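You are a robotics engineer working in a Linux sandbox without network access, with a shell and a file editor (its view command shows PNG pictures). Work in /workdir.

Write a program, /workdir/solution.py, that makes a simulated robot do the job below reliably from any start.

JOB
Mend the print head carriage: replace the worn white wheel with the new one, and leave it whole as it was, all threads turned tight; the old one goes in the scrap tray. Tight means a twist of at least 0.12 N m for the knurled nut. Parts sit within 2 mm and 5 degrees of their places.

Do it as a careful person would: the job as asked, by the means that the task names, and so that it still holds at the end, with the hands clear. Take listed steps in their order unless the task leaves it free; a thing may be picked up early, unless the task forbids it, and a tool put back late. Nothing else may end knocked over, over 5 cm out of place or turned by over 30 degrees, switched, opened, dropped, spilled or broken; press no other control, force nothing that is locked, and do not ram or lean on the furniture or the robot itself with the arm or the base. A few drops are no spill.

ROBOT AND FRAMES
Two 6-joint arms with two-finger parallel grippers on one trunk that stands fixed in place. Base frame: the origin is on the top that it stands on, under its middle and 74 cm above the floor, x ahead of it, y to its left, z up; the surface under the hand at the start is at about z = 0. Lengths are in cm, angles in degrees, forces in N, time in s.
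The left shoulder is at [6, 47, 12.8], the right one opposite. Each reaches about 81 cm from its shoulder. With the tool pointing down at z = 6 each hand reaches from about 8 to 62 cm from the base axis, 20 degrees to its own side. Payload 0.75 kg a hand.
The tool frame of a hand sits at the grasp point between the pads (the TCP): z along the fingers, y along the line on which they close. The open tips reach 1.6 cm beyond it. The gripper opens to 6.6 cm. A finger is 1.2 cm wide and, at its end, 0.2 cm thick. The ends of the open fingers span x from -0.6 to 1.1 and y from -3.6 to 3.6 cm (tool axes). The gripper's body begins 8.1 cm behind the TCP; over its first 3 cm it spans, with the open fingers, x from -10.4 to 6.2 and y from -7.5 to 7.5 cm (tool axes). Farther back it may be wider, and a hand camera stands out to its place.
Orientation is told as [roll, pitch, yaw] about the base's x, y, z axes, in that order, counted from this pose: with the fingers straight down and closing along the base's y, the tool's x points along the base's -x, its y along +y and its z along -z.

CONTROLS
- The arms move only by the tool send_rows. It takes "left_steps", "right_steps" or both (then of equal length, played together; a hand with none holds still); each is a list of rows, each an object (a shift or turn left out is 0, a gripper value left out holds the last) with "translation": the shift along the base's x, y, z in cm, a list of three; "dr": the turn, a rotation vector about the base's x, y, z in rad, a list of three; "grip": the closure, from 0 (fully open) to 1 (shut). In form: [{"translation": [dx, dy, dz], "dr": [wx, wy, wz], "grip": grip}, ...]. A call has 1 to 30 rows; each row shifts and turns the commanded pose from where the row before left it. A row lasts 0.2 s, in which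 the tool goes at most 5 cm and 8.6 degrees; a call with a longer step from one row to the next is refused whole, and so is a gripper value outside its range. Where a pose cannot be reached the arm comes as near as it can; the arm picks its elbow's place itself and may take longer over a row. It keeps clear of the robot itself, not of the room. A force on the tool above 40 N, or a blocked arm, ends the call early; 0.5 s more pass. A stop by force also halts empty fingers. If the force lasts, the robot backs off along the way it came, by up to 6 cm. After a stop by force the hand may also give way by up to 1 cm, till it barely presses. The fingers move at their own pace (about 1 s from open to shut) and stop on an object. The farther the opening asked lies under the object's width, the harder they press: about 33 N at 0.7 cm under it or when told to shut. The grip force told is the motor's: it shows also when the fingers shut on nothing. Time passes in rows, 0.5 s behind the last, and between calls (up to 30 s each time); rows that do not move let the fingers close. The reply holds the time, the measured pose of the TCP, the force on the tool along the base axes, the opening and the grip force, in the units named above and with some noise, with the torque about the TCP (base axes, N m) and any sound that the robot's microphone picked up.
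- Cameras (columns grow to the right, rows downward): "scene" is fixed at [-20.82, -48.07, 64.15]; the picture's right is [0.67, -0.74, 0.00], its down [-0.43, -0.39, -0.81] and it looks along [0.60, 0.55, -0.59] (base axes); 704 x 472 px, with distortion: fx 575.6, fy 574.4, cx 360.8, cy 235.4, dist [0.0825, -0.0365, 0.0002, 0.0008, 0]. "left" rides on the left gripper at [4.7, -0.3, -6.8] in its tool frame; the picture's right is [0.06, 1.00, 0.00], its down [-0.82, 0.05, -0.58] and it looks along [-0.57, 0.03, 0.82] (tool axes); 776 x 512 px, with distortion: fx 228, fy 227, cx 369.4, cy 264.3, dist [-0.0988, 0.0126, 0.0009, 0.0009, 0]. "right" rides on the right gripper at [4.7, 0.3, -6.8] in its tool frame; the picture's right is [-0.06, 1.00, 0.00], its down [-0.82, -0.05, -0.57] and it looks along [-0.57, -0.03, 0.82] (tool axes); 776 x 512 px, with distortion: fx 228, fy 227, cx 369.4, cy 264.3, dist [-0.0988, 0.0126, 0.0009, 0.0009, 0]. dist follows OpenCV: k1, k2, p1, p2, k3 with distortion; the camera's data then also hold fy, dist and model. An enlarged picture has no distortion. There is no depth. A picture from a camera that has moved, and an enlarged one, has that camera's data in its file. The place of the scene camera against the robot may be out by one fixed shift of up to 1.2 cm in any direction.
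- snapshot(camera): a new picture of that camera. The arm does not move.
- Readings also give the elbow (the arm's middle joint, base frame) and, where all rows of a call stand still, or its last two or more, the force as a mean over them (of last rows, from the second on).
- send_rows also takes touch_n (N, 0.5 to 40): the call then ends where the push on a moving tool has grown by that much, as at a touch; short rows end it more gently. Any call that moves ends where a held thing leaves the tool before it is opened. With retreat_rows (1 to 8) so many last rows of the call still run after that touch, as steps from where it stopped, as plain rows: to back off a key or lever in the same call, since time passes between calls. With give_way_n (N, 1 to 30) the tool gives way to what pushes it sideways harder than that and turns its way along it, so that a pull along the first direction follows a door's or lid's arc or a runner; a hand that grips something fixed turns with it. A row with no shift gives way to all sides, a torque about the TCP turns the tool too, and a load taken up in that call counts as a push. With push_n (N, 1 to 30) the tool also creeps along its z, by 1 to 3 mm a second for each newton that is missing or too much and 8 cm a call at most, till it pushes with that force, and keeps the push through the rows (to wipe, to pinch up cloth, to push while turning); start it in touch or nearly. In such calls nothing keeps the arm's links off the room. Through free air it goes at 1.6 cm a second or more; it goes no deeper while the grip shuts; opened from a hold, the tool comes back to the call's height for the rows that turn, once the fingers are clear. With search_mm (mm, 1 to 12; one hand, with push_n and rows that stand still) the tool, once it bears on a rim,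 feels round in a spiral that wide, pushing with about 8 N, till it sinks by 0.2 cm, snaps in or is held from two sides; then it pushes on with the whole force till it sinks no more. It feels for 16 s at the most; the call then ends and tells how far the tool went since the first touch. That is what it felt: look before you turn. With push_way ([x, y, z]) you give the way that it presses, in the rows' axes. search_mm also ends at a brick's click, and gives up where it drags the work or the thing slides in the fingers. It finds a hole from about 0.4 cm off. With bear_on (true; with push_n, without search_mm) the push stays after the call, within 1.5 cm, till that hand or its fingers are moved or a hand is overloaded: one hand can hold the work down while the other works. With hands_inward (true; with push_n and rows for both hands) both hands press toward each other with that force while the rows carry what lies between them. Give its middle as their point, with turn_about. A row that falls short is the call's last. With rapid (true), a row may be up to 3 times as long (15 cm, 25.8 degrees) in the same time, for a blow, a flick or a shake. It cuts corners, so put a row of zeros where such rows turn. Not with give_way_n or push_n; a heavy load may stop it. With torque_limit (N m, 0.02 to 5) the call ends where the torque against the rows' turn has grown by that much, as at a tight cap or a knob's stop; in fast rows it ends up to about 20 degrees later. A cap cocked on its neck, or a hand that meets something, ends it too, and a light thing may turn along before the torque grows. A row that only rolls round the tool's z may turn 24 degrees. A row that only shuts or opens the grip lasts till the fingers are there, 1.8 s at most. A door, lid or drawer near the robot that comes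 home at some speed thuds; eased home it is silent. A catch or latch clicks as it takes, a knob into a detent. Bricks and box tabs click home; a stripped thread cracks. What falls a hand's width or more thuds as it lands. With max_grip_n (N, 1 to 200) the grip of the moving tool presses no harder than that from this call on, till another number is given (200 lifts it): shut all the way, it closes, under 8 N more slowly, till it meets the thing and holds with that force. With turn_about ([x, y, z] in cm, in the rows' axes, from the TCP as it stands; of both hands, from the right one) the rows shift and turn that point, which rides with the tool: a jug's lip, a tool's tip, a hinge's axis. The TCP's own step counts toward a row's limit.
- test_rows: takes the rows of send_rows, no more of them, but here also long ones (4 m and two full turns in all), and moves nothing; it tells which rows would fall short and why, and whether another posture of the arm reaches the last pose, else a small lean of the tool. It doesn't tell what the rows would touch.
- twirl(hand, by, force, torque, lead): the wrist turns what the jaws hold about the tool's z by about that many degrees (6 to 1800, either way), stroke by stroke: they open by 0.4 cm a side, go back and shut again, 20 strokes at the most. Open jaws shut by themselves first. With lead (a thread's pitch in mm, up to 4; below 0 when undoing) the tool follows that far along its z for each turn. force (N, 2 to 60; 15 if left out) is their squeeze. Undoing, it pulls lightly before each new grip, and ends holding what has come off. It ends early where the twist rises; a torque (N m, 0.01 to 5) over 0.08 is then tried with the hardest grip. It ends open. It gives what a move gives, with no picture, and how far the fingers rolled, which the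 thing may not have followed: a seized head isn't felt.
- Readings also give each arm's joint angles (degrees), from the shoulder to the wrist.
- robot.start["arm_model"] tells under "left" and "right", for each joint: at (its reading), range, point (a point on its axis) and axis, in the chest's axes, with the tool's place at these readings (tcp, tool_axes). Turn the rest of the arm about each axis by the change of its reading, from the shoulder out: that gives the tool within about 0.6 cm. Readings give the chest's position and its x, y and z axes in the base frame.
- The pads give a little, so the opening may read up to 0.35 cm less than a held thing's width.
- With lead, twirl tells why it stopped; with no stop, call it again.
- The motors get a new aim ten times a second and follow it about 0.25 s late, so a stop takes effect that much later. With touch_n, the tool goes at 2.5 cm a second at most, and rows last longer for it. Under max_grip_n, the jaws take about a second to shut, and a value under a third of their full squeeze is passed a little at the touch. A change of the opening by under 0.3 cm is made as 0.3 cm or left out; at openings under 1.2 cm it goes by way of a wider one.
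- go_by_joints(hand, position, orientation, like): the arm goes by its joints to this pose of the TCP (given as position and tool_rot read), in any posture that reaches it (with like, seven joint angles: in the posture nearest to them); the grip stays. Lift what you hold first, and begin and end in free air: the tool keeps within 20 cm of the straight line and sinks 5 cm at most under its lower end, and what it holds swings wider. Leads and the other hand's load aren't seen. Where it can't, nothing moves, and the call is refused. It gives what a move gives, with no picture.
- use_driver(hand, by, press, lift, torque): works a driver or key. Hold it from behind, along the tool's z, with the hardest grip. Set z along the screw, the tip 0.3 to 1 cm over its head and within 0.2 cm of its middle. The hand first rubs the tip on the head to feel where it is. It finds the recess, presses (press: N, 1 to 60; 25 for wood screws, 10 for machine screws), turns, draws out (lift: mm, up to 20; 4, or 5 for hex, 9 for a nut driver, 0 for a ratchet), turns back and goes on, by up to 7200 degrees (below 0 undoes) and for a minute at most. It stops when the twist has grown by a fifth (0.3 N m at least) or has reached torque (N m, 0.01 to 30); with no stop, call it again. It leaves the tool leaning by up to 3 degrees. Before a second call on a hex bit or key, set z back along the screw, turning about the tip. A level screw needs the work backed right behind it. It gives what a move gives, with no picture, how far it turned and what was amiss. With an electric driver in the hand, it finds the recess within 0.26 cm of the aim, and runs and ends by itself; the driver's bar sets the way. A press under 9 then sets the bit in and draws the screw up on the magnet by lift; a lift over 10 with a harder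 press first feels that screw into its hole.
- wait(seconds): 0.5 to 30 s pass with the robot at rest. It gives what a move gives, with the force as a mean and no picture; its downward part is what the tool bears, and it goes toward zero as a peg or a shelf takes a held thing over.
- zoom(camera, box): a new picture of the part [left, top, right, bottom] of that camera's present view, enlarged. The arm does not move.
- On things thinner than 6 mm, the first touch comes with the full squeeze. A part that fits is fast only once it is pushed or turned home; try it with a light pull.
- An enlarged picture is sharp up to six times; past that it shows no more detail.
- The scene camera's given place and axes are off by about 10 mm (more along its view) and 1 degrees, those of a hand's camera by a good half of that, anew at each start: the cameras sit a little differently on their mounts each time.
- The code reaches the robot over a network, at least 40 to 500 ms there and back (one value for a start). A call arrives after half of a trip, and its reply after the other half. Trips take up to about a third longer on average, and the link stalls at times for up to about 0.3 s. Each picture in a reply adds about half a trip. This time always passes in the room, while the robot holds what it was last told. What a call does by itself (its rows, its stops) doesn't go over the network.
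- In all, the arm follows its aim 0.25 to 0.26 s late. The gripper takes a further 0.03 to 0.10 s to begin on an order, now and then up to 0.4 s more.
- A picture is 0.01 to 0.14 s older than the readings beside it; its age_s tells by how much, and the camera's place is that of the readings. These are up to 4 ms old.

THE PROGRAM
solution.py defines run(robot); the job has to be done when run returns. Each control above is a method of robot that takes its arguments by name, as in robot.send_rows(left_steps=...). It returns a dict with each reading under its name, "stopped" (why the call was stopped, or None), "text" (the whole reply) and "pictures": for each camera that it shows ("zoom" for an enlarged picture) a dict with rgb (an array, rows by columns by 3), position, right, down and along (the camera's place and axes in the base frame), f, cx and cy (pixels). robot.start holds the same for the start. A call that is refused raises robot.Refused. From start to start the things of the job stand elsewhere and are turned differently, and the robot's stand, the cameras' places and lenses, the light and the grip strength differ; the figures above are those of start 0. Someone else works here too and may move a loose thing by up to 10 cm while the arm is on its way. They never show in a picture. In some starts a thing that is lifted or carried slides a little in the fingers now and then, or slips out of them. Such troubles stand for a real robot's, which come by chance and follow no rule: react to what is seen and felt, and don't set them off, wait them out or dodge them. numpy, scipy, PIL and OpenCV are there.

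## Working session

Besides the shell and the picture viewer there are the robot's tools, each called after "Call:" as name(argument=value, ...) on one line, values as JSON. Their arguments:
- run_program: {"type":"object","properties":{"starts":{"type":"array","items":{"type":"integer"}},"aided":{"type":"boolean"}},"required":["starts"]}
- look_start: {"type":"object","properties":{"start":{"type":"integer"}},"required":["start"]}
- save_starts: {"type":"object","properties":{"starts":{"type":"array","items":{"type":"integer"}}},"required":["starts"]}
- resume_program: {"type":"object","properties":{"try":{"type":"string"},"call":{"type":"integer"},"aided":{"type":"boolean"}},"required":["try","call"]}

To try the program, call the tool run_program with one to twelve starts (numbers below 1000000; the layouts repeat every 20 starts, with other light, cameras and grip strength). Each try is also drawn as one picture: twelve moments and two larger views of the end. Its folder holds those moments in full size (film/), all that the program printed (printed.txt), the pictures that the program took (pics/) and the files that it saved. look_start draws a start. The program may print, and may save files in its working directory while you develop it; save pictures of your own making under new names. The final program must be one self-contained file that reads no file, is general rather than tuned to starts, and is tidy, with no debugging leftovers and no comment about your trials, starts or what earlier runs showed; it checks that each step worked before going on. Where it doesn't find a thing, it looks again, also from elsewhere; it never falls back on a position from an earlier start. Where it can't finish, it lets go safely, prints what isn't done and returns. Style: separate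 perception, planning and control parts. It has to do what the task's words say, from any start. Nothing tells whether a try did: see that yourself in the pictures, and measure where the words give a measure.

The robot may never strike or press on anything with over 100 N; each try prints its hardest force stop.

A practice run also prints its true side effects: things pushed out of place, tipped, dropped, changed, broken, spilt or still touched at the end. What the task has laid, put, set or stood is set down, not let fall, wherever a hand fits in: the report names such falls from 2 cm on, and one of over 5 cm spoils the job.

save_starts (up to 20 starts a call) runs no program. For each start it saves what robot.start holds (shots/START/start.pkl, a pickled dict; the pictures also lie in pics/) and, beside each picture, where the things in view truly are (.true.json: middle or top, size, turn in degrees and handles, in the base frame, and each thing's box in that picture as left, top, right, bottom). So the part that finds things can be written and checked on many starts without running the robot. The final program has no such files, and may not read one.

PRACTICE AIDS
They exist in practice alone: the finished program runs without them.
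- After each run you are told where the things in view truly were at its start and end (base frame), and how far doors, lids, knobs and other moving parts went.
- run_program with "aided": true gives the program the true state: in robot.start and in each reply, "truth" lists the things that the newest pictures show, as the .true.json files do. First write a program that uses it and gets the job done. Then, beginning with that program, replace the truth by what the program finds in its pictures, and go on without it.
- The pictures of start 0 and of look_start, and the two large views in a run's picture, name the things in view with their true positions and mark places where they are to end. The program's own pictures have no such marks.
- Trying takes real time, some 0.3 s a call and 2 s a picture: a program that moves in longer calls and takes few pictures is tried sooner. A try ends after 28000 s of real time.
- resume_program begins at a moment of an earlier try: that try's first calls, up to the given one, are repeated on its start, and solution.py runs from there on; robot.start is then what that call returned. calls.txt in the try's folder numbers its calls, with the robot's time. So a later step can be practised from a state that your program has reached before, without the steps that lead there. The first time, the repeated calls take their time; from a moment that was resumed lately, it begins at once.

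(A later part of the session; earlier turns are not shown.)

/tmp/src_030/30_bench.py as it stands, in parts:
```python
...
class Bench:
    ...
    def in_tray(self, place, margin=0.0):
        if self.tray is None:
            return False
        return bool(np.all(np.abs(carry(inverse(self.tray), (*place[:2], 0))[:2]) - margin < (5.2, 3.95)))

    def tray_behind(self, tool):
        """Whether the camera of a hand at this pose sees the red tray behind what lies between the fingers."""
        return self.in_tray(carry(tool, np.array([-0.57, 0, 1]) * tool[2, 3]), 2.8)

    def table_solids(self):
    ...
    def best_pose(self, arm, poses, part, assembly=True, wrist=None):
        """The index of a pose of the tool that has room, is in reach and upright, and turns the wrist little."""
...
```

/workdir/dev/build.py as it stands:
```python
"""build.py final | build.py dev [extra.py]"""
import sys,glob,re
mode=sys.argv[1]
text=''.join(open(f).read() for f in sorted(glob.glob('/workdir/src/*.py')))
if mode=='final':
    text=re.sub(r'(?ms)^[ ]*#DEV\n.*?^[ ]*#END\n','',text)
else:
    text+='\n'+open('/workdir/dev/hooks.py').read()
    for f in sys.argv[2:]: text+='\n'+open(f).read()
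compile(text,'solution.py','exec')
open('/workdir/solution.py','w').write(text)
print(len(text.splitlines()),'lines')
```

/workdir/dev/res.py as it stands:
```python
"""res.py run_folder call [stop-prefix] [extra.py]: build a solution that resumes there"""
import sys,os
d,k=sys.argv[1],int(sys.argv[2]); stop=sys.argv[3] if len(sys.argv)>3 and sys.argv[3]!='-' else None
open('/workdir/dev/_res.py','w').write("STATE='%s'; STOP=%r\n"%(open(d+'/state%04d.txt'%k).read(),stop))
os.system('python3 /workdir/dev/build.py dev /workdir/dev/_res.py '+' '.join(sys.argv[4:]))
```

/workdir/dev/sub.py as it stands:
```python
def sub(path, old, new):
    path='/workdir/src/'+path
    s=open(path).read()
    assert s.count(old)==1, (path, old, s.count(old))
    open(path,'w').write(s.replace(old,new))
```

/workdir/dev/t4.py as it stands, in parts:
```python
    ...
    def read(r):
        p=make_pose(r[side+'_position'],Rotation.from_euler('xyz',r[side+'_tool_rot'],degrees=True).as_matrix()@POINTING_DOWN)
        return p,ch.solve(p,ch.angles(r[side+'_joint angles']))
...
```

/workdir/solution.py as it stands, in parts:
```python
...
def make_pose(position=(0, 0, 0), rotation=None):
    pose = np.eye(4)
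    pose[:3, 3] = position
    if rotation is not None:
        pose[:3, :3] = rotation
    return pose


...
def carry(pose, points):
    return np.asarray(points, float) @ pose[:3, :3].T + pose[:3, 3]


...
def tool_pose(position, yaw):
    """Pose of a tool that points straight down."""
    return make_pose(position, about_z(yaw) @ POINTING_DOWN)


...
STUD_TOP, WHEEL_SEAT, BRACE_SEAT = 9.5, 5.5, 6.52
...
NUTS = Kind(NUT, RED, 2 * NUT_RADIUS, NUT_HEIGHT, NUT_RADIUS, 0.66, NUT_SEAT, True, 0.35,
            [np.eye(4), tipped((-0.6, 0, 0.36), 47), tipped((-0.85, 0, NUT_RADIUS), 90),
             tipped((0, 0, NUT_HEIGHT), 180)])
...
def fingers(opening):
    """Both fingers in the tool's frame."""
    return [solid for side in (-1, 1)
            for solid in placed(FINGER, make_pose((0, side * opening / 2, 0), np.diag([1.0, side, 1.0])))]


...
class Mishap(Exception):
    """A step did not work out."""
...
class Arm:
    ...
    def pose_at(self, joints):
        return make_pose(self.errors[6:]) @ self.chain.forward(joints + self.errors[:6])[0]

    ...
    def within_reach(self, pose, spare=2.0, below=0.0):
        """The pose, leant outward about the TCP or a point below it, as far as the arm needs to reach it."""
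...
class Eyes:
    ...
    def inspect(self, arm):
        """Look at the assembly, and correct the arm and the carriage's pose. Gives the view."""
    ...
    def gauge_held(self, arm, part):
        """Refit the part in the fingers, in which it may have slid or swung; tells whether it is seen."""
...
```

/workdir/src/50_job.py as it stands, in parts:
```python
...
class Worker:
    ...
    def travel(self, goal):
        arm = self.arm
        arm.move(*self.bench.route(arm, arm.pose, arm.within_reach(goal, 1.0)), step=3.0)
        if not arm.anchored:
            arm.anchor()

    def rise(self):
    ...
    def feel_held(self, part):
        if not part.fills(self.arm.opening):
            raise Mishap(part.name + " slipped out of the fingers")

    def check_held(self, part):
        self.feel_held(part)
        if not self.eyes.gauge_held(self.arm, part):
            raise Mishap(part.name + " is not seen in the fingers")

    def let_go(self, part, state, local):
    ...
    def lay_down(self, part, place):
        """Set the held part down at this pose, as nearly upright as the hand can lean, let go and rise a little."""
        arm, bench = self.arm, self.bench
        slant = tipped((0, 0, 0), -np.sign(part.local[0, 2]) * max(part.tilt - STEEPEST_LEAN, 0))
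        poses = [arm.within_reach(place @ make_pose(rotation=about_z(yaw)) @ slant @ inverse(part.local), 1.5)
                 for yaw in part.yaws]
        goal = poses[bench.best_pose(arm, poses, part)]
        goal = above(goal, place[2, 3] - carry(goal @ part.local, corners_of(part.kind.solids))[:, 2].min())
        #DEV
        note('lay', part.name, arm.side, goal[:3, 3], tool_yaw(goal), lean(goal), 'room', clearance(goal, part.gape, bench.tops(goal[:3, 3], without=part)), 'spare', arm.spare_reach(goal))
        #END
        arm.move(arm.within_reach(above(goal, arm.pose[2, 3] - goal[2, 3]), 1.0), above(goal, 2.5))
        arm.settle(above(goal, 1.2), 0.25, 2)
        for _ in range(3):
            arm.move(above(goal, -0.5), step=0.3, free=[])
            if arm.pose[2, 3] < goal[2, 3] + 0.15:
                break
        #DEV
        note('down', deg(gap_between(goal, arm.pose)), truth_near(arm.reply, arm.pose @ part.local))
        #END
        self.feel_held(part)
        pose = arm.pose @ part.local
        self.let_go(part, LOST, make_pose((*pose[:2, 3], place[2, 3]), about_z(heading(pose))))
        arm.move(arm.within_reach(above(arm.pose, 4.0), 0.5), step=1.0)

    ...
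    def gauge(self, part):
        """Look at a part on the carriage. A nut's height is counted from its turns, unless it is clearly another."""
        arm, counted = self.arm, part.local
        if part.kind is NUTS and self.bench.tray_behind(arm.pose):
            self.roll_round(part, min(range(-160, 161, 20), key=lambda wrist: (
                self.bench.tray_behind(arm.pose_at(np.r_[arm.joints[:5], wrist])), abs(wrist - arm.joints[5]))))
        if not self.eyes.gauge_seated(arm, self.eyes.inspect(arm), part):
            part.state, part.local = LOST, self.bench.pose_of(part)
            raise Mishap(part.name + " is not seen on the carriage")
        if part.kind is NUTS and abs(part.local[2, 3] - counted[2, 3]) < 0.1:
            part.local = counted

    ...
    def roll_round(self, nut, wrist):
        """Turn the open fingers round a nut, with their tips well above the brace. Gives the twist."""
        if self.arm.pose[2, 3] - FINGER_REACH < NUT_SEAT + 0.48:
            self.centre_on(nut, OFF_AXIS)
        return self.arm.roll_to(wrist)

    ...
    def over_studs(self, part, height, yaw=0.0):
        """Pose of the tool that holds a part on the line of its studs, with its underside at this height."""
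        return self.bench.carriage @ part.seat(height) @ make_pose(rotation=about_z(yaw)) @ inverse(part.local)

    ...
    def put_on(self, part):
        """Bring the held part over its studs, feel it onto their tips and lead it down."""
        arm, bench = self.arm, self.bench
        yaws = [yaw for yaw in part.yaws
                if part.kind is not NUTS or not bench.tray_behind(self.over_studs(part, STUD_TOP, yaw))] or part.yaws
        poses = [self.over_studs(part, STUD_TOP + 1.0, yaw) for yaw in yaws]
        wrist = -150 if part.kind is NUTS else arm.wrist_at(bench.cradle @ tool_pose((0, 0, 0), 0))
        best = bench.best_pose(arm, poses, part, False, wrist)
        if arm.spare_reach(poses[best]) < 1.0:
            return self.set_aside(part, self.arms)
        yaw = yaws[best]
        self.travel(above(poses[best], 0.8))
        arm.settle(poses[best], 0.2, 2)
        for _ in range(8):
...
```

View /workdir/view/low.png

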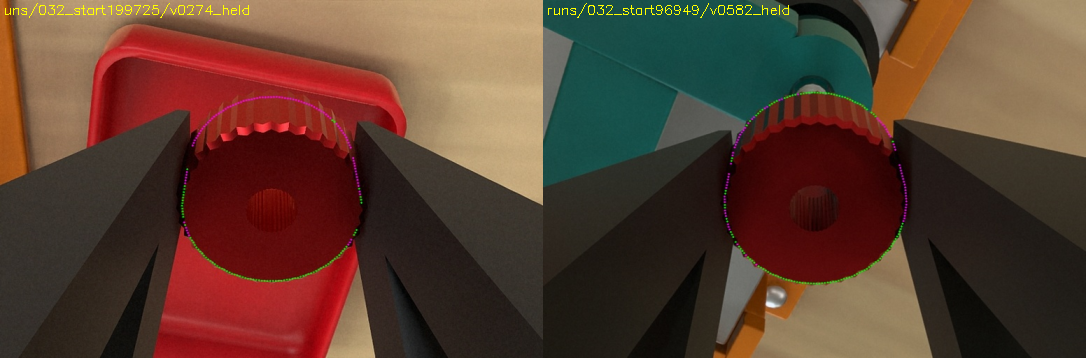

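```bash
cd /workdir && cp -r src /tmp/src_032 && python3 - <<'E'
exec(open('/workdir/dev/sub.py').read())
sub('50_job.py','''        arm = self.arm
        poses = [arm.within_reach(tool_pose((*place[:2], height), yaw) @ make_pose((-0.1 * height, 0, 0)), below=height)
                 for yaw in range(0, 360, 30)]
        self.travel(poses[self.bench.best_pose(arm, poses, self.bench.spare)])
''','''        arm, bench = self.arm, self.bench
        poses = [arm.within_reach(tool_pose((*place[:2], height), yaw) @ make_pose((-0.1 * height, 0, 0)), below=height)
                 for yaw in range(0, 360, 30)]
        poses = [pose for pose in poses if bench.stands_out(bench.held, pose)] or poses
        self.travel(poses[bench.best_pose(arm, poses, bench.spare)])
''')
sub('30_bench.py','''    def tray_behind(self, tool):
        """Whether the camera of a hand at this pose sees the red tray behind what lies between the fingers."""
        return self.in_tray(carry(tool, np.array([-0.57, 0, 1]) * tool[2, 3]), 2.8)
''','''    def stands_out(self, part, tool):
        """Whether a part between the fingers of a hand at this pose shows well: a nut doesn't against the red tray."""
        behind = carry(tool, np.array([-0.57, 0, 1]) * tool[2, 3])
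        return part not in self.nuts or not self.in_tray(behind, 2.8)
''')
sub('50_job.py','''        if part.kind is NUTS and self.bench.tray_behind(arm.pose):
            self.roll_round(part, min(range(-160, 161, 20), key=lambda wrist: (
                self.bench.tray_behind(arm.pose_at(np.r_[arm.joints[:5], wrist])), abs(wrist - arm.joints[5]))))
''','''        if not self.bench.stands_out(part, arm.pose):
            self.roll_round(part, max(range(-160, 161, 20), key=lambda wrist: (
                self.bench.stands_out(part, arm.pose_at(np.r_[arm.joints[:5], wrist])), -abs(wrist - arm.joints[5]))))
''')
sub('50_job.py','''        yaws = [yaw for yaw in part.yaws
                if part.kind is not NUTS or not bench.tray_behind(self.over_studs(part, STUD_TOP, yaw))] or part.yaws
''','''        yaws = [yaw for yaw in part.yaws if bench.stands_out(part, self.over_studs(part, STUD_TOP, yaw))] or part.yaws
''')
sub('50_job.py','''    def check_held(self, part):
        self.feel_held(part)
        if not self.eyes.gauge_held(self.arm, part):
            raise Mishap(part.name + " is not seen in the fingers")
''','''    def check_held(self, part):
        """Make sure that the fingers still hold a part; tells whether it is also seen how it sits in them."""
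        self.feel_held(part)
        return self.eyes.gauge_held(self.arm, part)
''')
sub('50_job.py','''            self.eyes.inspect(arm)
            self.check_held(part)
            tip =''','''            self.eyes.inspect(arm)
            if not self.check_held(part):
                raise Mishap(part.name + " is not seen in the fingers")
            tip =''')
E
grep -n "tray_behind" src/*.py dev/hooks.py; python3 dev/build.py final; awk 'length>120 {print FNR": "length}' solution.py; grep "===" runs/032_start199725/notes.txt | sed -n 5,9p; grep "set aside nut 3" runs/032_start199725/notes.txt
```

```text
1895 lines
182 279s === set aside nut 2
192 293s === take off nut 3
271 424s === set aside nut 3
281 437s === take off the brace
313 470s === set aside the brace
271 424s === set aside nut 3
```

```bash
cd /workdir && python3 dev/res.py runs/032_start199725 271 "take off the brace"
```

```text
2073 lines
```

Call:
resume_program(try="032_start199725", call=271)

```text
start 199725: the program ran to its end; ended at 439 s after 10 calls; force stops 0; side effects: none; picture: runs/033_start199725/film.png
truly, at the start (base frame, cm): wheel middle [32.5, -9.0, 0.5], turned -155.0 degrees; wheel middle [27.0, 2.6, 6.0], turned -90.0 degrees; wheel middle [27.0, -2.6, 6.0], turned -90.0 degrees; wheel brace middle [24.0, 0.0, 7.4], turned -90.0 degrees; knurled nut middle [21.0, 0.0, 9.1], turned -90.0 degrees; knurled nut middle [27.0, 2.6, 9.1], turned -90.0 degrees; knurled nut middle [27.0, -2.6, 9.1], turned -90.0 degrees; worn white wheel middle [21.0, 0.0, 6.0], turned -90.0 degrees; scrap top [25.4, 12.3, 0.4], turned 172.0 degrees; spare print head middle [24.0, 0.0, 5.3], turned -90.0 degrees; scrap tray middle [25.4, 12.3, 1.1], turned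 172.0 degrees; carriage leaflet middle [52.0, 4.7, 13.3], turned -81.0 degrees; motor pinion middle [29.0, -37.0, 0.7], turned -90.0 degrees; belt pulley middle [36.5, -37.5, 0.7], turned -90.0 degrees; double gear middle [21.0, -36.0, 1.2], turned -90.0 degrees; output gear middle [30.0, -45.0, 2.0], turned -90.0 degrees
truly, at the end (base frame, cm): wheel middle [32.5, -9.0, 0.5], turned -155.0 degrees; wheel middle [27.0, 2.6, 6.0], turned -89.0 degrees; wheel middle [27.0, -2.6, 6.0], turned -90.0 degrees; wheel brace middle [24.0, -0.1, 7.4], turned -90.0 degrees; knurled nut middle [22.1, -14.2, 0.7], turned 46.0 degrees; knurled nut middle [15.2, 13.1, 0.7], turned 90.0 degrees; knurled nut middle [16.0, -12.2, 0.7], turned 30.0 degrees; worn white wheel middle [21.0, 0.0, 6.0], turned -90.0 degrees; scrap top [25.4, 12.3, 0.4], turned 172.0 degrees; scrap tray middle [25.4, 12.3, 1.1], turned 172.0 degrees; spare print head middle [24.0, 0.0, 5.3], turned -90.0 degrees; double gear middle [21.0, -36.0, 1.2], turned -90.0 degrees; double gear middle [21.0, -45.0, 1.2], turned -90.0 degrees; motor pinion middle [29.0, -37.0, 0.7], turned -90.0 degrees; motor shaft middle [22.5, -56.4, 6.9], turned to -0.0 degrees (shut 0.0, open 360.0); output gear middle [30.0, -45.0, 2.0], turned -90.0 degrees
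truly, parts that move: motor shaft turns from 0 (shut) to 360 (open) degrees: -0 at the start, -0 to -0 on the way, -0 at the end
enough
```

```bash
cd /workdir && cut -c1-150 runs/033_start199725/notes.txt; python3 dev/build.py final; cp solution.py final_034.py; grep -n "#" solution.py | grep -v "^[0-9]*:# ---" | cut -c1-140; python3 -c "
import random
r=random.Random(11)
print([20*r.randrange(100,49000)+k for k in (1,3,8,12,14,15,16,18,19,5,9,10)])"
```

```text
271 0s === set aside nut 3
273 427s scan [15. 13.] tray [25.44 12.21]
274 427s held nut 3 0.74 152 [-0.2  0.1  0.1 -0.1  2.  -0. ] [0.22 0.01 2.04] 2.25
274 427s lay nut 3 left [15.14 13.04  2.01] 15.25 2.25 room 1.47 spare 24.44
277 435s down [-0.3 -0.3  1.  -0.2 -0.1  0.2] 
281 438s examine nut 3 0.94 117 [14.97 13.01  0.16] up 1.00
281 438s === take off the brace
1895 lines
11:# Geometry (lengths in cm; a pose is a 4 x 4 matrix)
84:# Shapes of the things of the job
130:# Each part's frame has its origin at the middle of its underside. The cradle and the
131:# carriage share an origin on the table; x runs from the single stud to the pair.
172:# paint: the main colour; width: between the fingers; tips: how far above its underside the fingertips
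173:# end in a grip; seat: the height of its underside on the carriage; search: how far its edges are sought;
174:# stances: how it can rest with its middle over the origin, upright first;
175:# shaded: how it looks where its bright metal mirrors the dark hand.
195:# Perception: pictures and model fitting
417:# Perception: finding things on the table
595:# Planning: what lies where, and where the hand fits
680:    #                 tool z,  x from, to,   half width
884:# Control: one arm
1157:# Looking with the hand cameras
1330:# Control: the steps of the job
1350:    # -- getting about
1402:    # -- surveying and seeking
1499:    # -- gripping
1543:    # -- work on the table
1634:    # -- work on the carriage
1853:# The job
[594941, 735703, 612328, 594232, 667634, 771895, 250916, 244038, 672979, 625585, 827589, 806730]
```

Call:
run_program(starts=[594941,735703,612328,594232,667634,771895,250916,244038,672979,625585,827589,806730])

```text
start 594941: the program ran to its end; ended at 1112 s after 824 calls; force stops 0; side effects: none; picture: runs/034_start594941/film.png
truly, at the start (base frame, cm): wheel middle [12.6, -15.8, 0.5], turned 82.0 degrees; wheel middle [27.0, 2.6, 6.0], turned -90.0 degrees; wheel middle [27.0, -2.6, 6.0], turned -90.0 degrees; wheel brace middle [24.0, 0.0, 7.4], turned -90.0 degrees; knurled nut middle [21.0, 0.0, 9.1], turned -90.0 degrees; knurled nut middle [27.0, 2.6, 9.1], turned -90.0 degrees; knurled nut middle [27.0, -2.6, 9.1], turned -90.0 degrees; worn white wheel middle [21.0, 0.0, 6.0], turned -90.0 degrees; scrap top [31.0, 11.8, 0.4], turned 10.0 degrees; carriage leaflet middle [53.0, -9.3, 13.3], turned -89.0 degrees; spare print head middle [24.0, 0.0, 5.3], turned -90.0 degrees; scrap tray middle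 [31.0, 11.8, 1.1], turned 10.0 degrees; motor pinion middle [29.0, -37.0, 0.7], turned -90.0 degrees; belt pulley middle [36.5, -37.5, 0.7], turned -90.0 degrees; double gear middle [21.0, -36.0, 1.2], turned -90.0 degrees; output gear middle [30.0, -45.0, 2.0], turned -90.0 degrees
truly, at the end (base frame, cm): wheel middle [21.0, 0.0, 6.0], turned 49.0 degrees; wheel middle [27.0, 2.6, 6.0], turned -90.0 degrees; wheel middle [26.9, -2.6, 6.0], turned -91.0 degrees; wheel brace middle [24.0, 0.0, 7.4], turned -91.0 degrees; knurled nut middle [21.0, 0.0, 9.1], turned -91.0 degrees; knurled nut middle [27.0, 2.6, 9.1], turned 100.0 degrees; knurled nut middle [27.0, -2.6, 9.1], turned 101.0 degrees; worn white wheel middle [30.9, 11.5, 0.9], turned -19.0 degrees; scrap top [31.0, 11.8, 0.4], turned 10.0 degrees; double gear middle [21.0, -36.0, 1.2], turned -90.0 degrees; double gear middle [21.0, -45.0, 1.2], turned -90.0 degrees; motor pinion middle [29.0, -37.0, 0.7], turned -90.0 degrees; motor shaft middle [22.5, -56.4, 6.9], turned to -0.0 degrees (shut 0.0, open 360.0); output gear middle [30.0, -45.0, 2.0], turned -90.0 degrees; belt pulley middle [36.5, -37.5, 0.7], turned -90.0 degrees; ball bearing middle [38.0, -45.5, 0.5], turned -90.0 degrees
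truly, parts that move: motor shaft turns from 0 (shut) to 360 (open) degrees: -0 at the start, -0 to -0 on the way, -0 at the end
The wheel is replaced and the nuts are tight.

start 735703: the program ran to its end; ended at 1149 s after 895 calls; force stops 0; side effects: none; picture: runs/034_start735703/film.png
truly, at the start (base frame, cm): wheel middle [45.9, 5.0, 0.5], turned -32.0 degrees; wheel middle [32.0, 2.6, 6.0], turned -90.0 degrees; wheel middle [32.0, -2.6, 6.0], turned -90.0 degrees; wheel brace middle [29.0, 0.0, 7.4], turned -90.0 degrees; knurled nut middle [26.0, 0.0, 9.1], turned -90.0 degrees; knurled nut middle [32.0, 2.6, 9.1], turned -90.0 degrees; knurled nut middle [32.0, -2.6, 9.1], turned -90.0 degrees; worn white wheel middle [26.0, 0.0, 6.0], turned -90.0 degrees; scrap top [36.7, 11.3, 0.4], turned 177.0 degrees; spare print head middle [29.0, 0.0, 5.3], turned -90.0 degrees; scrap tray middle [36.7, 11.3, 1.1], turned 177.0 degrees; carriage leaflet middle [60.8, -13.3, 13.3], turned -85.0 degrees; double gear middle [26.0, -36.0, 1.2], turned -90.0 degrees; motor pinion middle [34.0, -37.0, 0.7], turned -90.0 degrees; belt pulley middle [41.5, -37.5, 0.7], turned -90.0 degrees
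truly, at the end (base frame, cm): wheel middle [26.0, 0.1, 6.0], turned -6.0 degrees; wheel middle [32.0, 2.6, 6.0], turned -90.0 degrees; wheel middle [32.0, -2.6, 6.0], turned -91.0 degrees; wheel brace middle [29.0, 0.0, 7.4], turned -90.0 degrees; knurled nut middle [26.0, 0.0, 9.1], turned -41.0 degrees; knurled nut middle [32.0, 2.6, 9.1], turned 48.0 degrees; knurled nut middle [32.0, -2.6, 9.1], turned -100.0 degrees; worn white wheel middle [37.1, 11.0, 0.9], turned -33.0 degrees; scrap top [36.7, 11.3, 0.4], turned 177.0 degrees; double gear middle [26.0, -36.0, 1.2], turned -90.0 degrees; double gear middle [26.0, -45.0, 1.2], turned -90.0 degrees; motor shaft middle [27.5, -56.4, 6.9], turned to -0.0 degrees (shut 0.0, open 360.0); motor pinion middle [34.0, -37.0, 0.7], turned -90.0 degrees; output gear middle [35.0, -45.0, 2.0], turned -90.0 degrees; belt pulley middle [41.5, -37.5, 0.7], turned -90.0 degrees; gearbox frame middle [27.5, -62.0, 6.1], turned -90.0 degrees
truly, parts that move: motor shaft turns from 0 (shut) to 360 (open) degrees: -0 at the start, -0 to -0 on the way, -0 at the end
The wheel is replaced and the nuts are tight.

start 612328: the program ran to its end; ended at 1369 s after 1040 calls; force stops 0; side effects: none; picture: runs/034_start612328/film.png
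truly, at the start (base frame, cm): wheel middle [38.2, 8.5, 0.5], turned 159.0 degrees; wheel middle [27.0, 2.6, 6.0], turned -90.0 degrees; wheel middle [27.0, -2.6, 6.0], turned -90.0 degrees; wheel brace middle [24.0, 0.0, 7.4], turned -90.0 degrees; knurled nut middle [21.0, 0.0, 9.1], turned -90.0 degrees; knurled nut middle [27.0, 2.6, 9.1], turned -90.0 degrees; knurled nut middle [27.0, -2.6, 9.1], turned -90.0 degrees; worn white wheel middle [21.0, 0.0, 6.0], turned -90.0 degrees; scrap top [25.0, 17.0, 0.4], turned -90.0 degrees; carriage leaflet middle [51.4, -6.1, 13.3], turned -90.0 degrees; scrap tray middle [25.0, 17.0, 1.1], turned -90.0 degrees; spare print head middle [24.0, 0.0, 5.3], turned -90.0 degrees; motor pinion middle [29.0, -37.0, 0.7], turned -90.0 degrees; belt pulley middle [36.5, -37.5, 0.7], turned -90.0 degrees; double gear middle [21.0, -36.0, 1.2], turned -90.0 degrees; output gear middle [30.0, -45.0, 2.0], turned -90.0 degrees
truly, at the end (base frame, cm): wheel middle [21.0, 0.0, 6.0], turned -18.0 degrees; wheel middle [27.0, 2.6, 6.0], turned -91.0 degrees; wheel middle [27.0, -2.6, 6.0], turned -91.0 degrees; wheel brace middle [24.0, 0.0, 7.4], turned -90.0 degrees; knurled nut middle [21.0, 0.0, 9.1], turned -90.0 degrees; knurled nut middle [26.9, 2.2, 9.7], turned 76.0 degrees; knurled nut middle [27.0, -2.6, 9.1], turned -92.0 degrees; worn white wheel middle [25.1, 17.1, 0.9], turned -77.0 degrees; scrap top [25.0, 17.0, 0.4], turned -90.0 degrees; double gear middle [21.0, -36.0, 1.2], turned -90.0 degrees; double gear middle [21.0, -45.0, 1.2], turned -90.0 degrees; motor shaft middle [22.5, -56.4, 6.9], turned to -0.0 degrees (shut 0.0, open 360.0); motor pinion middle [29.0, -37.0, 0.7], turned -90.0 degrees;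 output gear middle [30.0, -45.0, 2.0], turned -90.0 degrees; scrap tray middle [25.0, 17.0, 1.1], turned -90.0 degrees; belt pulley middle [36.5, -37.5, 0.7], turned -90.0 degrees
truly, parts that move: motor shaft turns from 0 (shut) to 360 (open) degrees: -0 at the start, -0 to -0 on the way, -0 at the end
Trouble (pick up the new wheel): the new wheel has moved
Trouble (tighten nut 3): nut 3 is not seen on the carriage
Trouble (pick up nut 3): nut 3 is not where it was
Trouble (find nut 3): nut 3 is nowhere to be seen
Trouble (pick up nut 3): nut 3 is not where it was
Trouble (pick up nut 3): nut 3 is not where it was
Trouble (pick up nut 3): nut 3 is not where it was
Trouble (pick up nut 3): nut 3 is not where it was
Not done: nut 3 is not on the carriage but lost

start 594232: the program ran to its end; ended at 1196 s after 798 calls; force stops 0; side effects: none; picture: runs/034_start594232/film.png
truly, at the start (base frame, cm): wheel middle [16.0, -13.7, 0.5], turned 18.0 degrees; wheel middle [27.0, 2.6, 6.0], turned -90.0 degrees; wheel middle [27.0, -2.6, 6.0], turned -90.0 degrees; wheel brace middle [24.0, 0.0, 7.4], turned -90.0 degrees; knurled nut middle [21.0, 0.0, 9.1], turned -90.0 degrees; knurled nut middle [27.0, 2.6, 9.1], turned -90.0 degrees; knurled nut middle [27.0, -2.6, 9.1], turned -90.0 degrees; worn white wheel middle [21.0, 0.0, 6.0], turned -90.0 degrees; scrap top [25.0, 17.0, 0.4], turned -90.0 degrees; scrap tray middle [25.0, 17.0, 1.1], turned -90.0 degrees; spare print head middle [24.0, 0.0, 5.3], turned -90.0 degrees; carriage leaflet middle [46.4, -5.2, 13.3], turned -79.0 degrees; motor pinion middle [29.0, -37.0, 0.7], turned -90.0 degrees; belt pulley middle [36.5, -37.5, 0.7], turned -90.0 degrees; double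 gear middle [21.0, -36.0, 1.2], turned -90.0 degrees; output gear middle [30.0, -45.0, 2.0], turned -90.0 degrees
truly, at the end (base frame, cm): wheel middle [21.0, 0.0, 6.0], turned 46.0 degrees; wheel middle [27.0, 2.6, 6.0], turned -91.0 degrees; wheel middle [26.9, -2.6, 6.0], turned -91.0 degrees; wheel brace middle [24.0, 0.0, 7.4], turned -91.0 degrees; knurled nut middle [21.0, 0.0, 9.1], turned -74.0 degrees; knurled nut middle [27.0, 2.6, 9.1], turned 43.0 degrees; knurled nut middle [27.0, -2.6, 9.1], turned 118.0 degrees; worn white wheel middle [25.1, 16.9, 0.9], turned -74.0 degrees; scrap top [25.0, 17.0, 0.4], turned -90.0 degrees; double gear middle [21.0, -36.0, 1.2], turned -90.0 degrees; double gear middle [21.0, -45.0, 1.2], turned -90.0 degrees; motor shaft middle [22.5, -56.4, 6.9], turned to -0.0 degrees (shut 0.0, open 360.0); motor pinion middle [29.0, -37.0, 0.7], turned -90.0 degrees; output gear middle [30.0, -45.0, 2.0], turned -90.0 degrees; scrap tray middle [25.0, 17.0, 1.1], turned -90.0 degrees; belt pulley middle [36.5, -37.5, 0.7], turned -90.0 degrees
truly, parts that move: motor shaft turns from 0 (shut) to 360 (open) degrees: -0 at the start, -0 to -0 on the way, -0 at the end
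The wheel is replaced and the nuts are tight.

start 667634: the program ran to its end; ended at 1082 s after 831 calls; force stops 0; side effects: none; picture: runs/034_start667634/film.png
truly, at the start (base frame, cm): wheel middle [19.4, -11.9, 0.5], turned -49.0 degrees; wheel middle [32.0, -2.4, 6.0], turned -90.0 degrees; wheel middle [32.0, -7.6, 6.0], turned -90.0 degrees; wheel brace middle [29.0, -5.0, 7.4], turned -90.0 degrees; knurled nut middle [26.0, -5.0, 9.1], turned -90.0 degrees; knurled nut middle [32.0, -2.4, 9.1], turned -90.0 degrees; knurled nut middle [32.0, -7.6, 9.1], turned -90.0 degrees; worn white wheel middle [26.0, -5.0, 6.0], turned -90.0 degrees; scrap top [30.0, 12.0, 0.4], turned -90.0 degrees; scrap tray middle [30.0, 12.0, 1.1], turned -90.0 degrees; spare print head middle [29.0, -5.0, 5.3], turned -90.0 degrees; carriage leaflet middle [54.9, 7.9, 13.3], turned -94.0 degrees; double gear middle [26.0, -41.0, 1.2], turned -90.0 degrees; motor pinion middle [34.0, -42.0, 0.7], turned -90.0 degrees; belt pulley middle [41.5, -42.5, 0.7], turned -90.0 degrees; double gear middle [26.0, -50.0, 1.2], turned -90.0 degrees
truly, at the end (base frame, cm): wheel middle [26.0, -5.0, 6.0], turned -94.0 degrees; wheel middle [32.0, -2.4, 6.0], turned -90.0 degrees; wheel middle [32.0, -7.6, 6.0], turned -90.0 degrees; wheel brace middle [29.0, -5.0, 7.4], turned -90.0 degrees; knurled nut middle [26.0, -5.0, 9.1], turned 89.0 degrees; knurled nut middle [32.0, -2.4, 9.1], turned 104.0 degrees; knurled nut middle [32.0, -7.6, 9.1], turned 135.0 degrees; worn white wheel middle [30.5, 12.9, 0.9], turned -39.0 degrees; scrap top [30.3, 11.9, 0.4], turned -90.0 degrees; double gear middle [26.0, -41.0, 1.2], turned -90.0 degrees; double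 gear middle [26.0, -50.0, 1.2], turned -90.0 degrees; motor pinion middle [34.0, -42.0, 0.7], turned -90.0 degrees; motor shaft middle [27.5, -61.4, 6.9], turned to -0.0 degrees (shut 0.0, open 360.0); output gear middle [35.0, -50.0, 2.0], turned -90.0 degrees; belt pulley middle [41.5, -42.5, 0.7], turned -90.0 degrees; scrap tray middle [30.3, 11.9, 1.1], turned -90.0 degrees
truly, parts that move: motor shaft turns from 0 (shut) to 360 (open) degrees: -0 at the start, -0 to -0 on the way, -0 at the end
The wheel is replaced and the nuts are tight.

start 771895: the program ran to its end; ended at 1087 s after 815 calls; force stops 0; side effects: none; picture: runs/034_start771895/film.png
truly, at the start (base frame, cm): wheel middle [11.2, 10.0, 0.5], turned -44.0 degrees; wheel middle [27.0, 7.6, 6.0], turned -90.0 degrees; wheel middle [27.0, 2.4, 6.0], turned -90.0 degrees; wheel brace middle [24.0, 5.0, 7.4], turned -90.0 degrees; knurled nut middle [21.0, 5.0, 9.1], turned -90.0 degrees; knurled nut middle [27.0, 7.6, 9.1], turned -90.0 degrees; knurled nut middle [27.0, 2.4, 9.1], turned -90.0 degrees; worn white wheel middle [21.0, 5.0, 6.0], turned -90.0 degrees; scrap top [25.0, 22.0, 0.4], turned -90.0 degrees; spare print head middle [24.0, 5.0, 5.3], turned -90.0 degrees; carriage leaflet middle [49.5, 1.6, 13.3], turned -99.0 degrees; scrap tray middle [25.0, 22.0, 1.1], turned -90.0 degrees; double gear middle [21.0, -31.0, 1.2], turned -90.0 degrees; motor pinion middle [29.0, -32.0, 0.7], turned -90.0 degrees; belt pulley middle [36.5, -32.5, 0.7], turned -90.0 degrees; output gear middle [30.0, -40.0, 2.0], turned -90.0 degrees
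truly, at the end (base frame, cm): wheel middle [21.0, 5.0, 6.0], turned -118.0 degrees; wheel middle [27.0, 7.6, 6.0], turned -90.0 degrees; wheel middle [26.9, 2.4, 6.0], turned -90.0 degrees; wheel brace middle [24.0, 5.0, 7.4], turned -91.0 degrees; knurled nut middle [21.0, 5.0, 9.1], turned -42.0 degrees; knurled nut middle [27.0, 7.6, 9.1], turned 45.0 degrees; knurled nut middle [27.0, 2.4, 9.1], turned 44.0 degrees; worn white wheel middle [25.2, 21.8, 0.9], turned -68.0 degrees; scrap top [25.0, 22.0, 0.4], turned -90.0 degrees; motor shaft middle [22.5, -51.4, 6.9], turned to -0.0 degrees (shut 0.0, open 360.0); double gear middle [21.0, -31.0, 1.2], turned -90.0 degrees; double gear middle [21.0, -40.0, 1.2], turned -90.0 degrees; motor pinion middle [29.0, -32.0, 0.7], turned -90.0 degrees; output gear middle [30.0, -40.0, 2.0], turned -90.0 degrees; scrap tray middle [25.0, 22.0, 1.1], turned -90.0 degrees; gearbox frame middle [22.5, -57.0, 6.1], turned -90.0 degrees
truly, parts that move: motor shaft turns from 0 (shut) to 360 (open) degrees: -0 at the start, -0 to -0 on the way, -0 at the end
The wheel is replaced and the nuts are tight.

start 250916: the program ran to its end; ended at 1102 s after 870 calls; force stops 0; side effects: none; picture: runs/034_start250916/film.png
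truly, at the start (base frame, cm): wheel middle [28.4, -11.6, 0.5], turned 102.0 degrees; wheel middle [32.0, 2.6, 6.0], turned -90.0 degrees; wheel middle [32.0, -2.6, 6.0], turned -90.0 degrees; wheel brace middle [29.0, 0.0, 7.4], turned -90.0 degrees; knurled nut middle [26.0, 0.0, 9.1], turned -90.0 degrees; knurled nut middle [32.0, 2.6, 9.1], turned -90.0 degrees; knurled nut middle [32.0, -2.6, 9.1], turned -90.0 degrees; worn white wheel middle [26.0, 0.0, 6.0], turned -90.0 degrees; scrap top [33.3, 12.0, 0.4], turned 81.0 degrees; spare print head middle [29.0, 0.0, 5.3], turned -90.0 degrees; scrap tray middle [33.3, 12.0, 1.1], turned 81.0 degrees; carriage leaflet middle [55.4, 1.0, 13.3], turned -97.0 degrees; double gear middle [26.0, -36.0, 1.2], turned -90.0 degrees; motor pinion middle [34.0, -37.0, 0.7], turned -90.0 degrees; belt pulley middle [41.5, -37.5, 0.7], turned -90.0 degrees; output gear middle [35.0, -45.0, 2.0], turned -90.0 degrees
truly, at the end (base frame, cm): wheel middle [26.0, 0.1, 6.0], turned 12.0 degrees; wheel middle [32.0, 2.6, 6.0], turned -90.0 degrees; wheel middle [32.0, -2.6, 6.0], turned -91.0 degrees; wheel brace middle [29.0, 0.1, 7.4], turned -90.0 degrees; knurled nut middle [26.0, 0.0, 9.1], turned 72.0 degrees; knurled nut middle [32.0, 2.6, 9.1], turned 89.0 degrees; knurled nut middle [32.0, -2.6, 9.1], turned 87.0 degrees; worn white wheel middle [33.5, 11.9, 0.9], turned -8.0 degrees; scrap top [33.3, 12.0, 0.4], turned 81.0 degrees; double gear middle [26.0, -36.0, 1.2], turned -90.0 degrees; double gear middle [26.0, -45.0, 1.2], turned -90.0 degrees; motor shaft middle [27.5, -56.4, 6.9], turned to -0.0 degrees (shut 0.0, open 360.0); motor pinion middle [34.0, -37.0, 0.7], turned -90.0 degrees; output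 gear middle [35.0, -45.0, 2.0], turned -90.0 degrees; belt pulley middle [41.5, -37.5, 0.7], turned -90.0 degrees; gearbox frame middle [27.5, -62.0, 6.1], turned -90.0 degrees
truly, parts that move: motor shaft turns from 0 (shut) to 360 (open) degrees: -0 at the start, -0 to -0 on the way, -0 at the end
The wheel is replaced and the nuts are tight.

start 244038: the program ran to its end; ended at 1377 s after 874 calls; force stops 0; side effects: none; picture: runs/034_start244038/film.png
truly, at the start (base frame, cm): wheel middle [35.6, -5.4, 0.5], turned 150.0 degrees; wheel middle [32.0, 7.6, 6.0], turned -90.0 degrees; wheel middle [32.0, 2.4, 6.0], turned -90.0 degrees; wheel brace middle [29.0, 5.0, 7.4], turned -90.0 degrees; knurled nut middle [26.0, 5.0, 9.1], turned -90.0 degrees; knurled nut middle [32.0, 7.6, 9.1], turned -90.0 degrees; knurled nut middle [32.0, 2.4, 9.1], turned -90.0 degrees; worn white wheel middle [26.0, 5.0, 6.0], turned -90.0 degrees; scrap top [30.0, 22.0, 0.4], turned -90.0 degrees; spare print head middle [29.0, 5.0, 5.3], turned -90.0 degrees; scrap tray middle [30.0, 22.0, 1.1], turned -90.0 degrees; carriage leaflet middle [57.2, -4.4, 13.3], turned -98.0 degrees; double gear middle [26.0, -31.0, 1.2], turned -90.0 degrees; motor pinion middle [34.0, -32.0, 0.7], turned -90.0 degrees; belt pulley middle [41.5, -32.5, 0.7], turned -90.0 degrees; double gear middle [26.0, -40.0, 1.2], turned -90.0 degrees
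truly, at the end (base frame, cm): wheel middle [26.0, 5.1, 6.0], turned 74.0 degrees; wheel middle [32.0, 7.6, 6.0], turned -90.0 degrees; wheel middle [31.9, 2.4, 6.0], turned -91.0 degrees; wheel brace middle [29.0, 5.0, 7.4], turned -91.0 degrees; knurled nut middle [26.0, 5.0, 9.1], turned 73.0 degrees; knurled nut middle [32.0, 7.6, 9.1], turned 43.0 degrees; knurled nut middle [32.0, 2.4, 9.1], turned 54.0 degrees; worn white wheel middle [30.1, 21.9, 0.9], turned -75.0 degrees; scrap top [30.0, 22.0, 0.4], turned -90.0 degrees; double gear middle [26.0, -31.0, 1.2], turned -90.0 degrees; double gear middle [26.0, -40.0, 1.2], turned -90.0 degrees; motor pinion middle [34.0, -32.0, 0.7], turned -90.0 degrees; output gear middle [35.0, -40.0, 2.0], turned -90.0 degrees; scrap tray middle [30.0, 22.0, 1.1], turned -90.0 degrees; gearbox frame middle [27.5, -57.0, 6.1], turned -90.0 degrees; belt pulley middle [41.5, -32.5, 0.7], turned -90.0 degrees
truly, parts that move: motor shaft turns from 0 (shut) to 360 (open) degrees: -0 at the start, -0 to -0 on the way, -0 at the end
Trouble (pick up the brace): the brace is not where it was
The wheel is replaced and the nuts are tight.

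start 672979: the program ran to its end; ended at 1097 s after 853 calls; force stops 0; side effects: none; picture: runs/034_start672979/film.png
truly, at the start (base frame, cm): wheel middle [35.3, -15.4, 0.5], turned -83.0 degrees; wheel middle [27.0, 2.6, 6.0], turned -90.0 degrees; wheel middle [27.0, -2.6, 6.0], turned -90.0 degrees; wheel brace middle [24.0, 0.0, 7.4], turned -90.0 degrees; knurled nut middle [21.0, 0.0, 9.1], turned -90.0 degrees; knurled nut middle [27.0, 2.6, 9.1], turned -90.0 degrees; knurled nut middle [27.0, -2.6, 9.1], turned -90.0 degrees; worn white wheel middle [21.0, 0.0, 6.0], turned -90.0 degrees; scrap top [33.1, 10.5, 0.4], turned -6.0 degrees; scrap tray middle [33.1, 10.5, 1.1], turned -6.0 degrees; spare print head middle [24.0, 0.0, 5.3], turned -90.0 degrees; carriage leaflet middle [52.5, -10.9, 13.3], turned -95.0 degrees; belt pulley middle [36.5, -37.5, 0.7], turned -90.0 degrees; motor pinion middle [29.0, -37.0, 0.7], turned -90.0 degrees; double gear middle [21.0, -36.0, 1.2], turned -90.0 degrees; output gear middle [30.0, -45.0, 2.0], turned -90.0 degrees
truly, at the end (base frame, cm): wheel middle [21.0, 0.0, 6.0], turned -160.0 degrees; wheel middle [27.0, 2.5, 6.0], turned -89.0 degrees; wheel middle [27.0, -2.6, 6.0], turned -90.0 degrees; wheel brace middle [24.0, 0.0, 7.4], turned -90.0 degrees; knurled nut middle [21.0, 0.0, 9.1], turned -92.0 degrees; knurled nut middle [27.0, 2.6, 9.1], turned 104.0 degrees; knurled nut middle [27.0, -2.6, 9.1], turned 103.0 degrees; worn white wheel middle [33.2, 10.2, 0.9], turned -20.0 degrees; scrap top [33.1, 10.5, 0.4], turned -6.0 degrees; double gear middle [21.0, -36.0, 1.2], turned -90.0 degrees; double gear middle [21.0, -45.0, 1.2], turned -90.0 degrees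; motor pinion middle [29.0, -37.0, 0.7], turned -90.0 degrees; motor shaft middle [22.5, -56.4, 6.9], turned to -0.0 degrees (shut 0.0, open 360.0); output gear middle [30.0, -45.0, 2.0], turned -90.0 degrees; belt pulley middle [36.5, -37.5, 0.7], turned -90.0 degrees; ball bearing middle [38.0, -45.5, 0.5], turned -90.0 degrees
truly, parts that move: motor shaft turns from 0 (shut) to 360 (open) degrees: -0 at the start, -0 to -0 on the way, -0 at the end
The wheel is replaced and the nuts are tight.

start 625585: the program ran to its end; ended at 1407 s after 867 calls; force stops 0; side effects: none; picture: runs/034_start625585/film.png
truly, at the start (base frame, cm): wheel middle [32.5, -9.0, 0.5], turned -155.0 degrees; wheel middle [27.0, 2.6, 6.0], turned -90.0 degrees; wheel middle [27.0, -2.6, 6.0], turned -90.0 degrees; wheel brace middle [24.0, 0.0, 7.4], turned -90.0 degrees; knurled nut middle [21.0, 0.0, 9.1], turned -90.0 degrees; knurled nut middle [27.0, 2.6, 9.1], turned -90.0 degrees; knurled nut middle [27.0, -2.6, 9.1], turned -90.0 degrees; worn white wheel middle [21.0, 0.0, 6.0], turned -90.0 degrees; scrap top [25.4, 12.3, 0.4], turned 172.0 degrees; scrap tray middle [25.4, 12.3, 1.1], turned 172.0 degrees; carriage leaflet middle [52.0, 4.7, 13.3], turned -81.0 degrees; spare print head middle [24.0, 0.0, 5.3], turned -90.0 degrees; motor pinion middle [29.0, -37.0, 0.7], turned -90.0 degrees; belt pulley middle [36.5, -37.5, 0.7], turned -90.0 degrees; double gear middle [21.0, -36.0, 1.2], turned -90.0 degrees; output gear middle [30.0, -45.0, 2.0], turned -90.0 degrees
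truly, at the end (base frame, cm): wheel middle [21.0, 0.0, 6.0], turned 84.0 degrees; wheel middle [27.0, 2.6, 6.0], turned -90.0 degrees; wheel middle [27.0, -2.6, 6.0], turned -91.0 degrees; wheel brace middle [24.0, 0.0, 7.4], turned -90.0 degrees; knurled nut middle [21.0, 0.0, 9.1], turned -106.0 degrees; knurled nut middle [27.0, 2.6, 9.1], turned -92.0 degrees; knurled nut middle [27.0, -2.6, 9.1], turned -157.0 degrees; worn white wheel middle [25.5, 12.3, 0.9], turned -8.0 degrees; scrap top [25.4, 12.3, 0.4], turned 172.0 degrees; double gear middle [21.0, -36.0, 1.2], turned -90.0 degrees; double gear middle [21.0, -45.0, 1.2], turned -90.0 degrees; motor pinion middle [29.0, -37.0, 0.7], turned -90.0 degrees; motor shaft middle [22.5, -56.4, 6.9], turned to -0.0 degrees (shut 0.0, open 360.0); output gear middle [30.0, -45.0, 2.0], turned -90.0 degrees; belt pulley middle [36.5, -37.5, 0.7], turned -90.0 degrees; gearbox frame middle [22.5, -62.0, 6.1], turned -90.0 degrees
truly, parts that move: motor shaft turns from 0 (shut) to 360 (open) degrees: -0 at the start, -0 to -0 on the way, -0 at the end
Trouble (pick up nut 2): nut 2 is not where it was
The wheel is replaced and the nuts are tight.

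start 827589: the program ran to its end; ended at 1111 s after 852 calls; force stops 0; side effects: none; picture: runs/034_start827589/film.png
truly, at the start (base frame, cm): wheel middle [21.3, -15.1, 0.5], turned 164.0 degrees; wheel middle [27.0, 2.6, 6.0], turned -90.0 degrees; wheel middle [27.0, -2.6, 6.0], turned -90.0 degrees; wheel brace middle [24.0, 0.0, 7.4], turned -90.0 degrees; knurled nut middle [21.0, 0.0, 9.1], turned -90.0 degrees; knurled nut middle [27.0, 2.6, 9.1], turned -90.0 degrees; knurled nut middle [27.0, -2.6, 9.1], turned -90.0 degrees; worn white wheel middle [21.0, 0.0, 6.0], turned -90.0 degrees; scrap top [26.4, 12.4, 0.4], turned 173.0 degrees; scrap tray middle [26.4, 12.4, 1.1], turned 173.0 degrees; spare print head middle [24.0, 0.0, 5.3], turned -90.0 degrees; carriage leaflet middle [52.8, -0.9, 13.3], turned -93.0 degrees; motor pinion middle [29.0, -37.0, 0.7], turned -90.0 degrees; belt pulley middle [36.5, -37.5, 0.7], turned -90.0 degrees; double gear middle [21.0, -36.0, 1.2], turned -90.0 degrees; output gear middle [30.0, -45.0, 2.0], turned -90.0 degrees
truly, at the end (base frame, cm): wheel middle [21.0, 0.1, 6.0], turned 161.0 degrees; wheel middle [27.0, 2.6, 6.0], turned -90.0 degrees; wheel middle [26.9, -2.6, 6.0], turned -91.0 degrees; wheel brace middle [24.0, 0.0, 7.4], turned -91.0 degrees; knurled nut middle [21.0, 0.0, 9.1], turned -77.0 degrees; knurled nut middle [27.0, 2.6, 9.1], turned 83.0 degrees; knurled nut middle [27.0, -2.6, 9.1], turned 133.0 degrees; worn white wheel middle [26.6, 12.4, 0.9], turned -7.0 degrees; scrap top [26.4, 12.4, 0.4], turned 173.0 degrees; double gear middle [21.0, -36.0, 1.2], turned -90.0 degrees; double gear middle [21.0, -45.0, 1.2], turned -90.0 degrees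; motor pinion middle [29.0, -37.0, 0.7], turned -90.0 degrees; motor shaft middle [22.5, -56.4, 6.9], turned to -0.0 degrees (shut 0.0, open 360.0); output gear middle [30.0, -45.0, 2.0], turned -90.0 degrees; belt pulley middle [36.5, -37.5, 0.7], turned -90.0 degrees; gearbox frame middle [22.5, -62.0, 6.1], turned -90.0 degrees
truly, parts that move: motor shaft turns from 0 (shut) to 360 (open) degrees: -0 at the start, -0 to -0 on the way, -0 at the end
The wheel is replaced and the nuts are tight.

start 806730: the program ran to its end; ended at 1444 s after 844 calls; force stops 0; side effects: none; picture: runs/034_start806730/film.png
truly, at the start (base frame, cm): wheel middle [31.0, -21.4, 0.5], turned -74.0 degrees; wheel middle [32.0, -2.4, 6.0], turned -90.0 degrees; wheel middle [32.0, -7.6, 6.0], turned -90.0 degrees; wheel brace middle [29.0, -5.0, 7.4], turned -90.0 degrees; knurled nut middle [26.0, -5.0, 9.1], turned -90.0 degrees; knurled nut middle [32.0, -2.4, 9.1], turned -90.0 degrees; knurled nut middle [32.0, -7.6, 9.1], turned -90.0 degrees; worn white wheel middle [26.0, -5.0, 6.0], turned -90.0 degrees; scrap top [30.0, 12.0, 0.4], turned -90.0 degrees; scrap tray middle [30.0, 12.0, 1.1], turned -90.0 degrees; spare print head middle [29.0, -5.0, 5.3], turned -90.0 degrees; carriage leaflet middle [54.0, -7.5, 13.3], turned -109.0 degrees; double gear middle [26.0, -41.0, 1.2], turned -90.0 degrees; motor pinion middle [34.0, -42.0, 0.7], turned -90.0 degrees; belt pulley middle [41.5, -42.5, 0.7], turned -90.0 degrees; double gear middle [26.0, -50.0, 1.2], turned -90.0 degrees
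truly, at the end (base frame, cm): wheel middle [26.0, -5.0, 6.0], turned -166.0 degrees; wheel middle [32.0, -2.5, 6.0], turned -90.0 degrees; wheel middle [31.9, -7.6, 6.0], turned -92.0 degrees; wheel brace middle [29.0, -5.0, 7.4], turned -90.0 degrees; knurled nut middle [26.0, -5.0, 9.1], turned 69.0 degrees; knurled nut middle [32.0, -2.4, 9.1], turned 74.0 degrees; knurled nut middle [32.0, -7.6, 9.1], turned 73.0 degrees; worn white wheel middle [30.3, 13.0, 0.9], turned -29.0 degrees; scrap top [30.1, 12.3, 0.4], turned -90.0 degrees; double gear middle [26.0, -41.0, 1.2], turned -90.0 degrees; double gear middle [26.0, -50.0, 1.2], turned -90.0 degrees; motor pinion middle [34.0, -42.0, 0.7], turned -90.0 degrees; motor shaft middle [27.5, -61.4, 6.9], turned to -0.0 degrees (shut 0.0, open 360.0); output gear middle [35.0, -50.0, 2.0], turned -90.0 degrees; belt pulley middle [41.5, -42.5, 0.7], turned -90.0 degrees; scrap tray middle [30.1, 12.3, 1.1], turned -90.0 degrees
truly, parts that move: motor shaft turns from 0 (shut) to 360 (open) degrees: -0 at the start, -0 to -0 on the way, -0 at the end
The wheel is replaced and the nuts are tight.
```

```bash
cd /workdir && d=runs/034_start612328; ls $d; wc -l $d/calls.txt; ls $d/pics | wc -l; sed -n '1,3p' $d/calls.txt | cut -c1-200; grep -n "" $d/calls.txt | sed -n '715,800p' | cut -c1-150 | awk -F: '{ $1=""; print }' | cut -c1-110 | head -90
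```

```text
calls.txt
film
film.png
pics
printed.txt
solution.py
1040 runs/034_start612328/calls.txt
640
1 0.8 s go_by_joints
2 1.6 s go_by_joints
3 3.8 s send_rows
 715 970.0 s send_rows
 716 970.8 s send_rows
 717 972.0 s send_rows
 718 972.1 s zoom
 719 976.2 s send_rows
 720 977.0 s send_rows
 721 978.2 s send_rows
 722 979.6 s send_rows
 723 981.0 s send_rows
 724 981.8 s send_rows
 725 983.0 s send_rows
 726 983.1 s zoom
 727 984.6 s send_rows
 728 991.3 s send_rows
 729 992.3 s send_rows
 730 993.6 s send_rows
 731 996.2 s send_rows
 732 996.3 s zoom
 733 996.6 s zoom
 734 999.7 s send_rows
 735 999.8 s zoom
 736 1001.9 s send_rows
 737 1002.0 s zoom
 738 1004.2 s send_rows
 739 1005.0 s send_rows
 740 1005.9 s send_rows
 741 1007.1 s send_rows
 742 1008.5 s send_rows
 743 1012.5 s send_rows
 744 1013.5 s send_rows
 745 1014.3 s send_rows
 746 1014.4 s zoom
 747 1014.8 s zoom
 748 1016.1 s send_rows
 749 1017.1 s send_rows
 750 1017.9 s send_rows
 751 1018.7 s send_rows
 752 1019.5 s send_rows
 753 1020.4 s send_rows
 754 1021.1 s send_rows
 755 1022.0 s send_rows
 756 1022.9 s send_rows
 757 1023.6 s send_rows
 758 1025.0 s send_rows
 759 1025.8 s send_rows
 760 1026.8 s send_rows
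 761 1027.8 s send_rows
 762 1029.2 s send_rows
 763 1030.2 s send_rows
 764 1031.2 s send_rows
 765 1032.2 s send_rows
 766 1033.2 s send_rows
 767 1033.3 s zoom
 768 1034.7 s send_rows
 769 1037.8 s send_rows
 770 1037.8 s zoom
 771 1044.9 s send_rows
 772 1046.9 s send_rows
 773 1047.0 s zoom
 774 1048.6 s send_rows
 775 1050.5 s send_rows
 776 1050.5 s zoom
 777 1051.0 s zoom
 778 1053.9 s send_rows
 779 1054.0 s zoom
 780 1054.3 s zoom
 781 1058.0 s send_rows
 782 1058.1 s zoom
 783 1058.4 s zoom
 784 1061.2 s send_rows
 785 1061.3 s zoom
 786 1063.7 s send_rows
 787 1063.7 s zoom
 788 1064.1 s zoom
 789 1066.7 s send_rows
 790 1066.8 s zoom
 791 1067.2 s zoom
 792 1070.2 s send_rows
 793 1070.3 s zoom
 794 1072.7 s send_rows
 795 1072.8 s zoom
 796 1073.3 s zoom
 797 1076.9 s send_rows
 798 1077.0 s zoom
 799 1082.7 s send_rows
 800 1083.9 s send_rows
```

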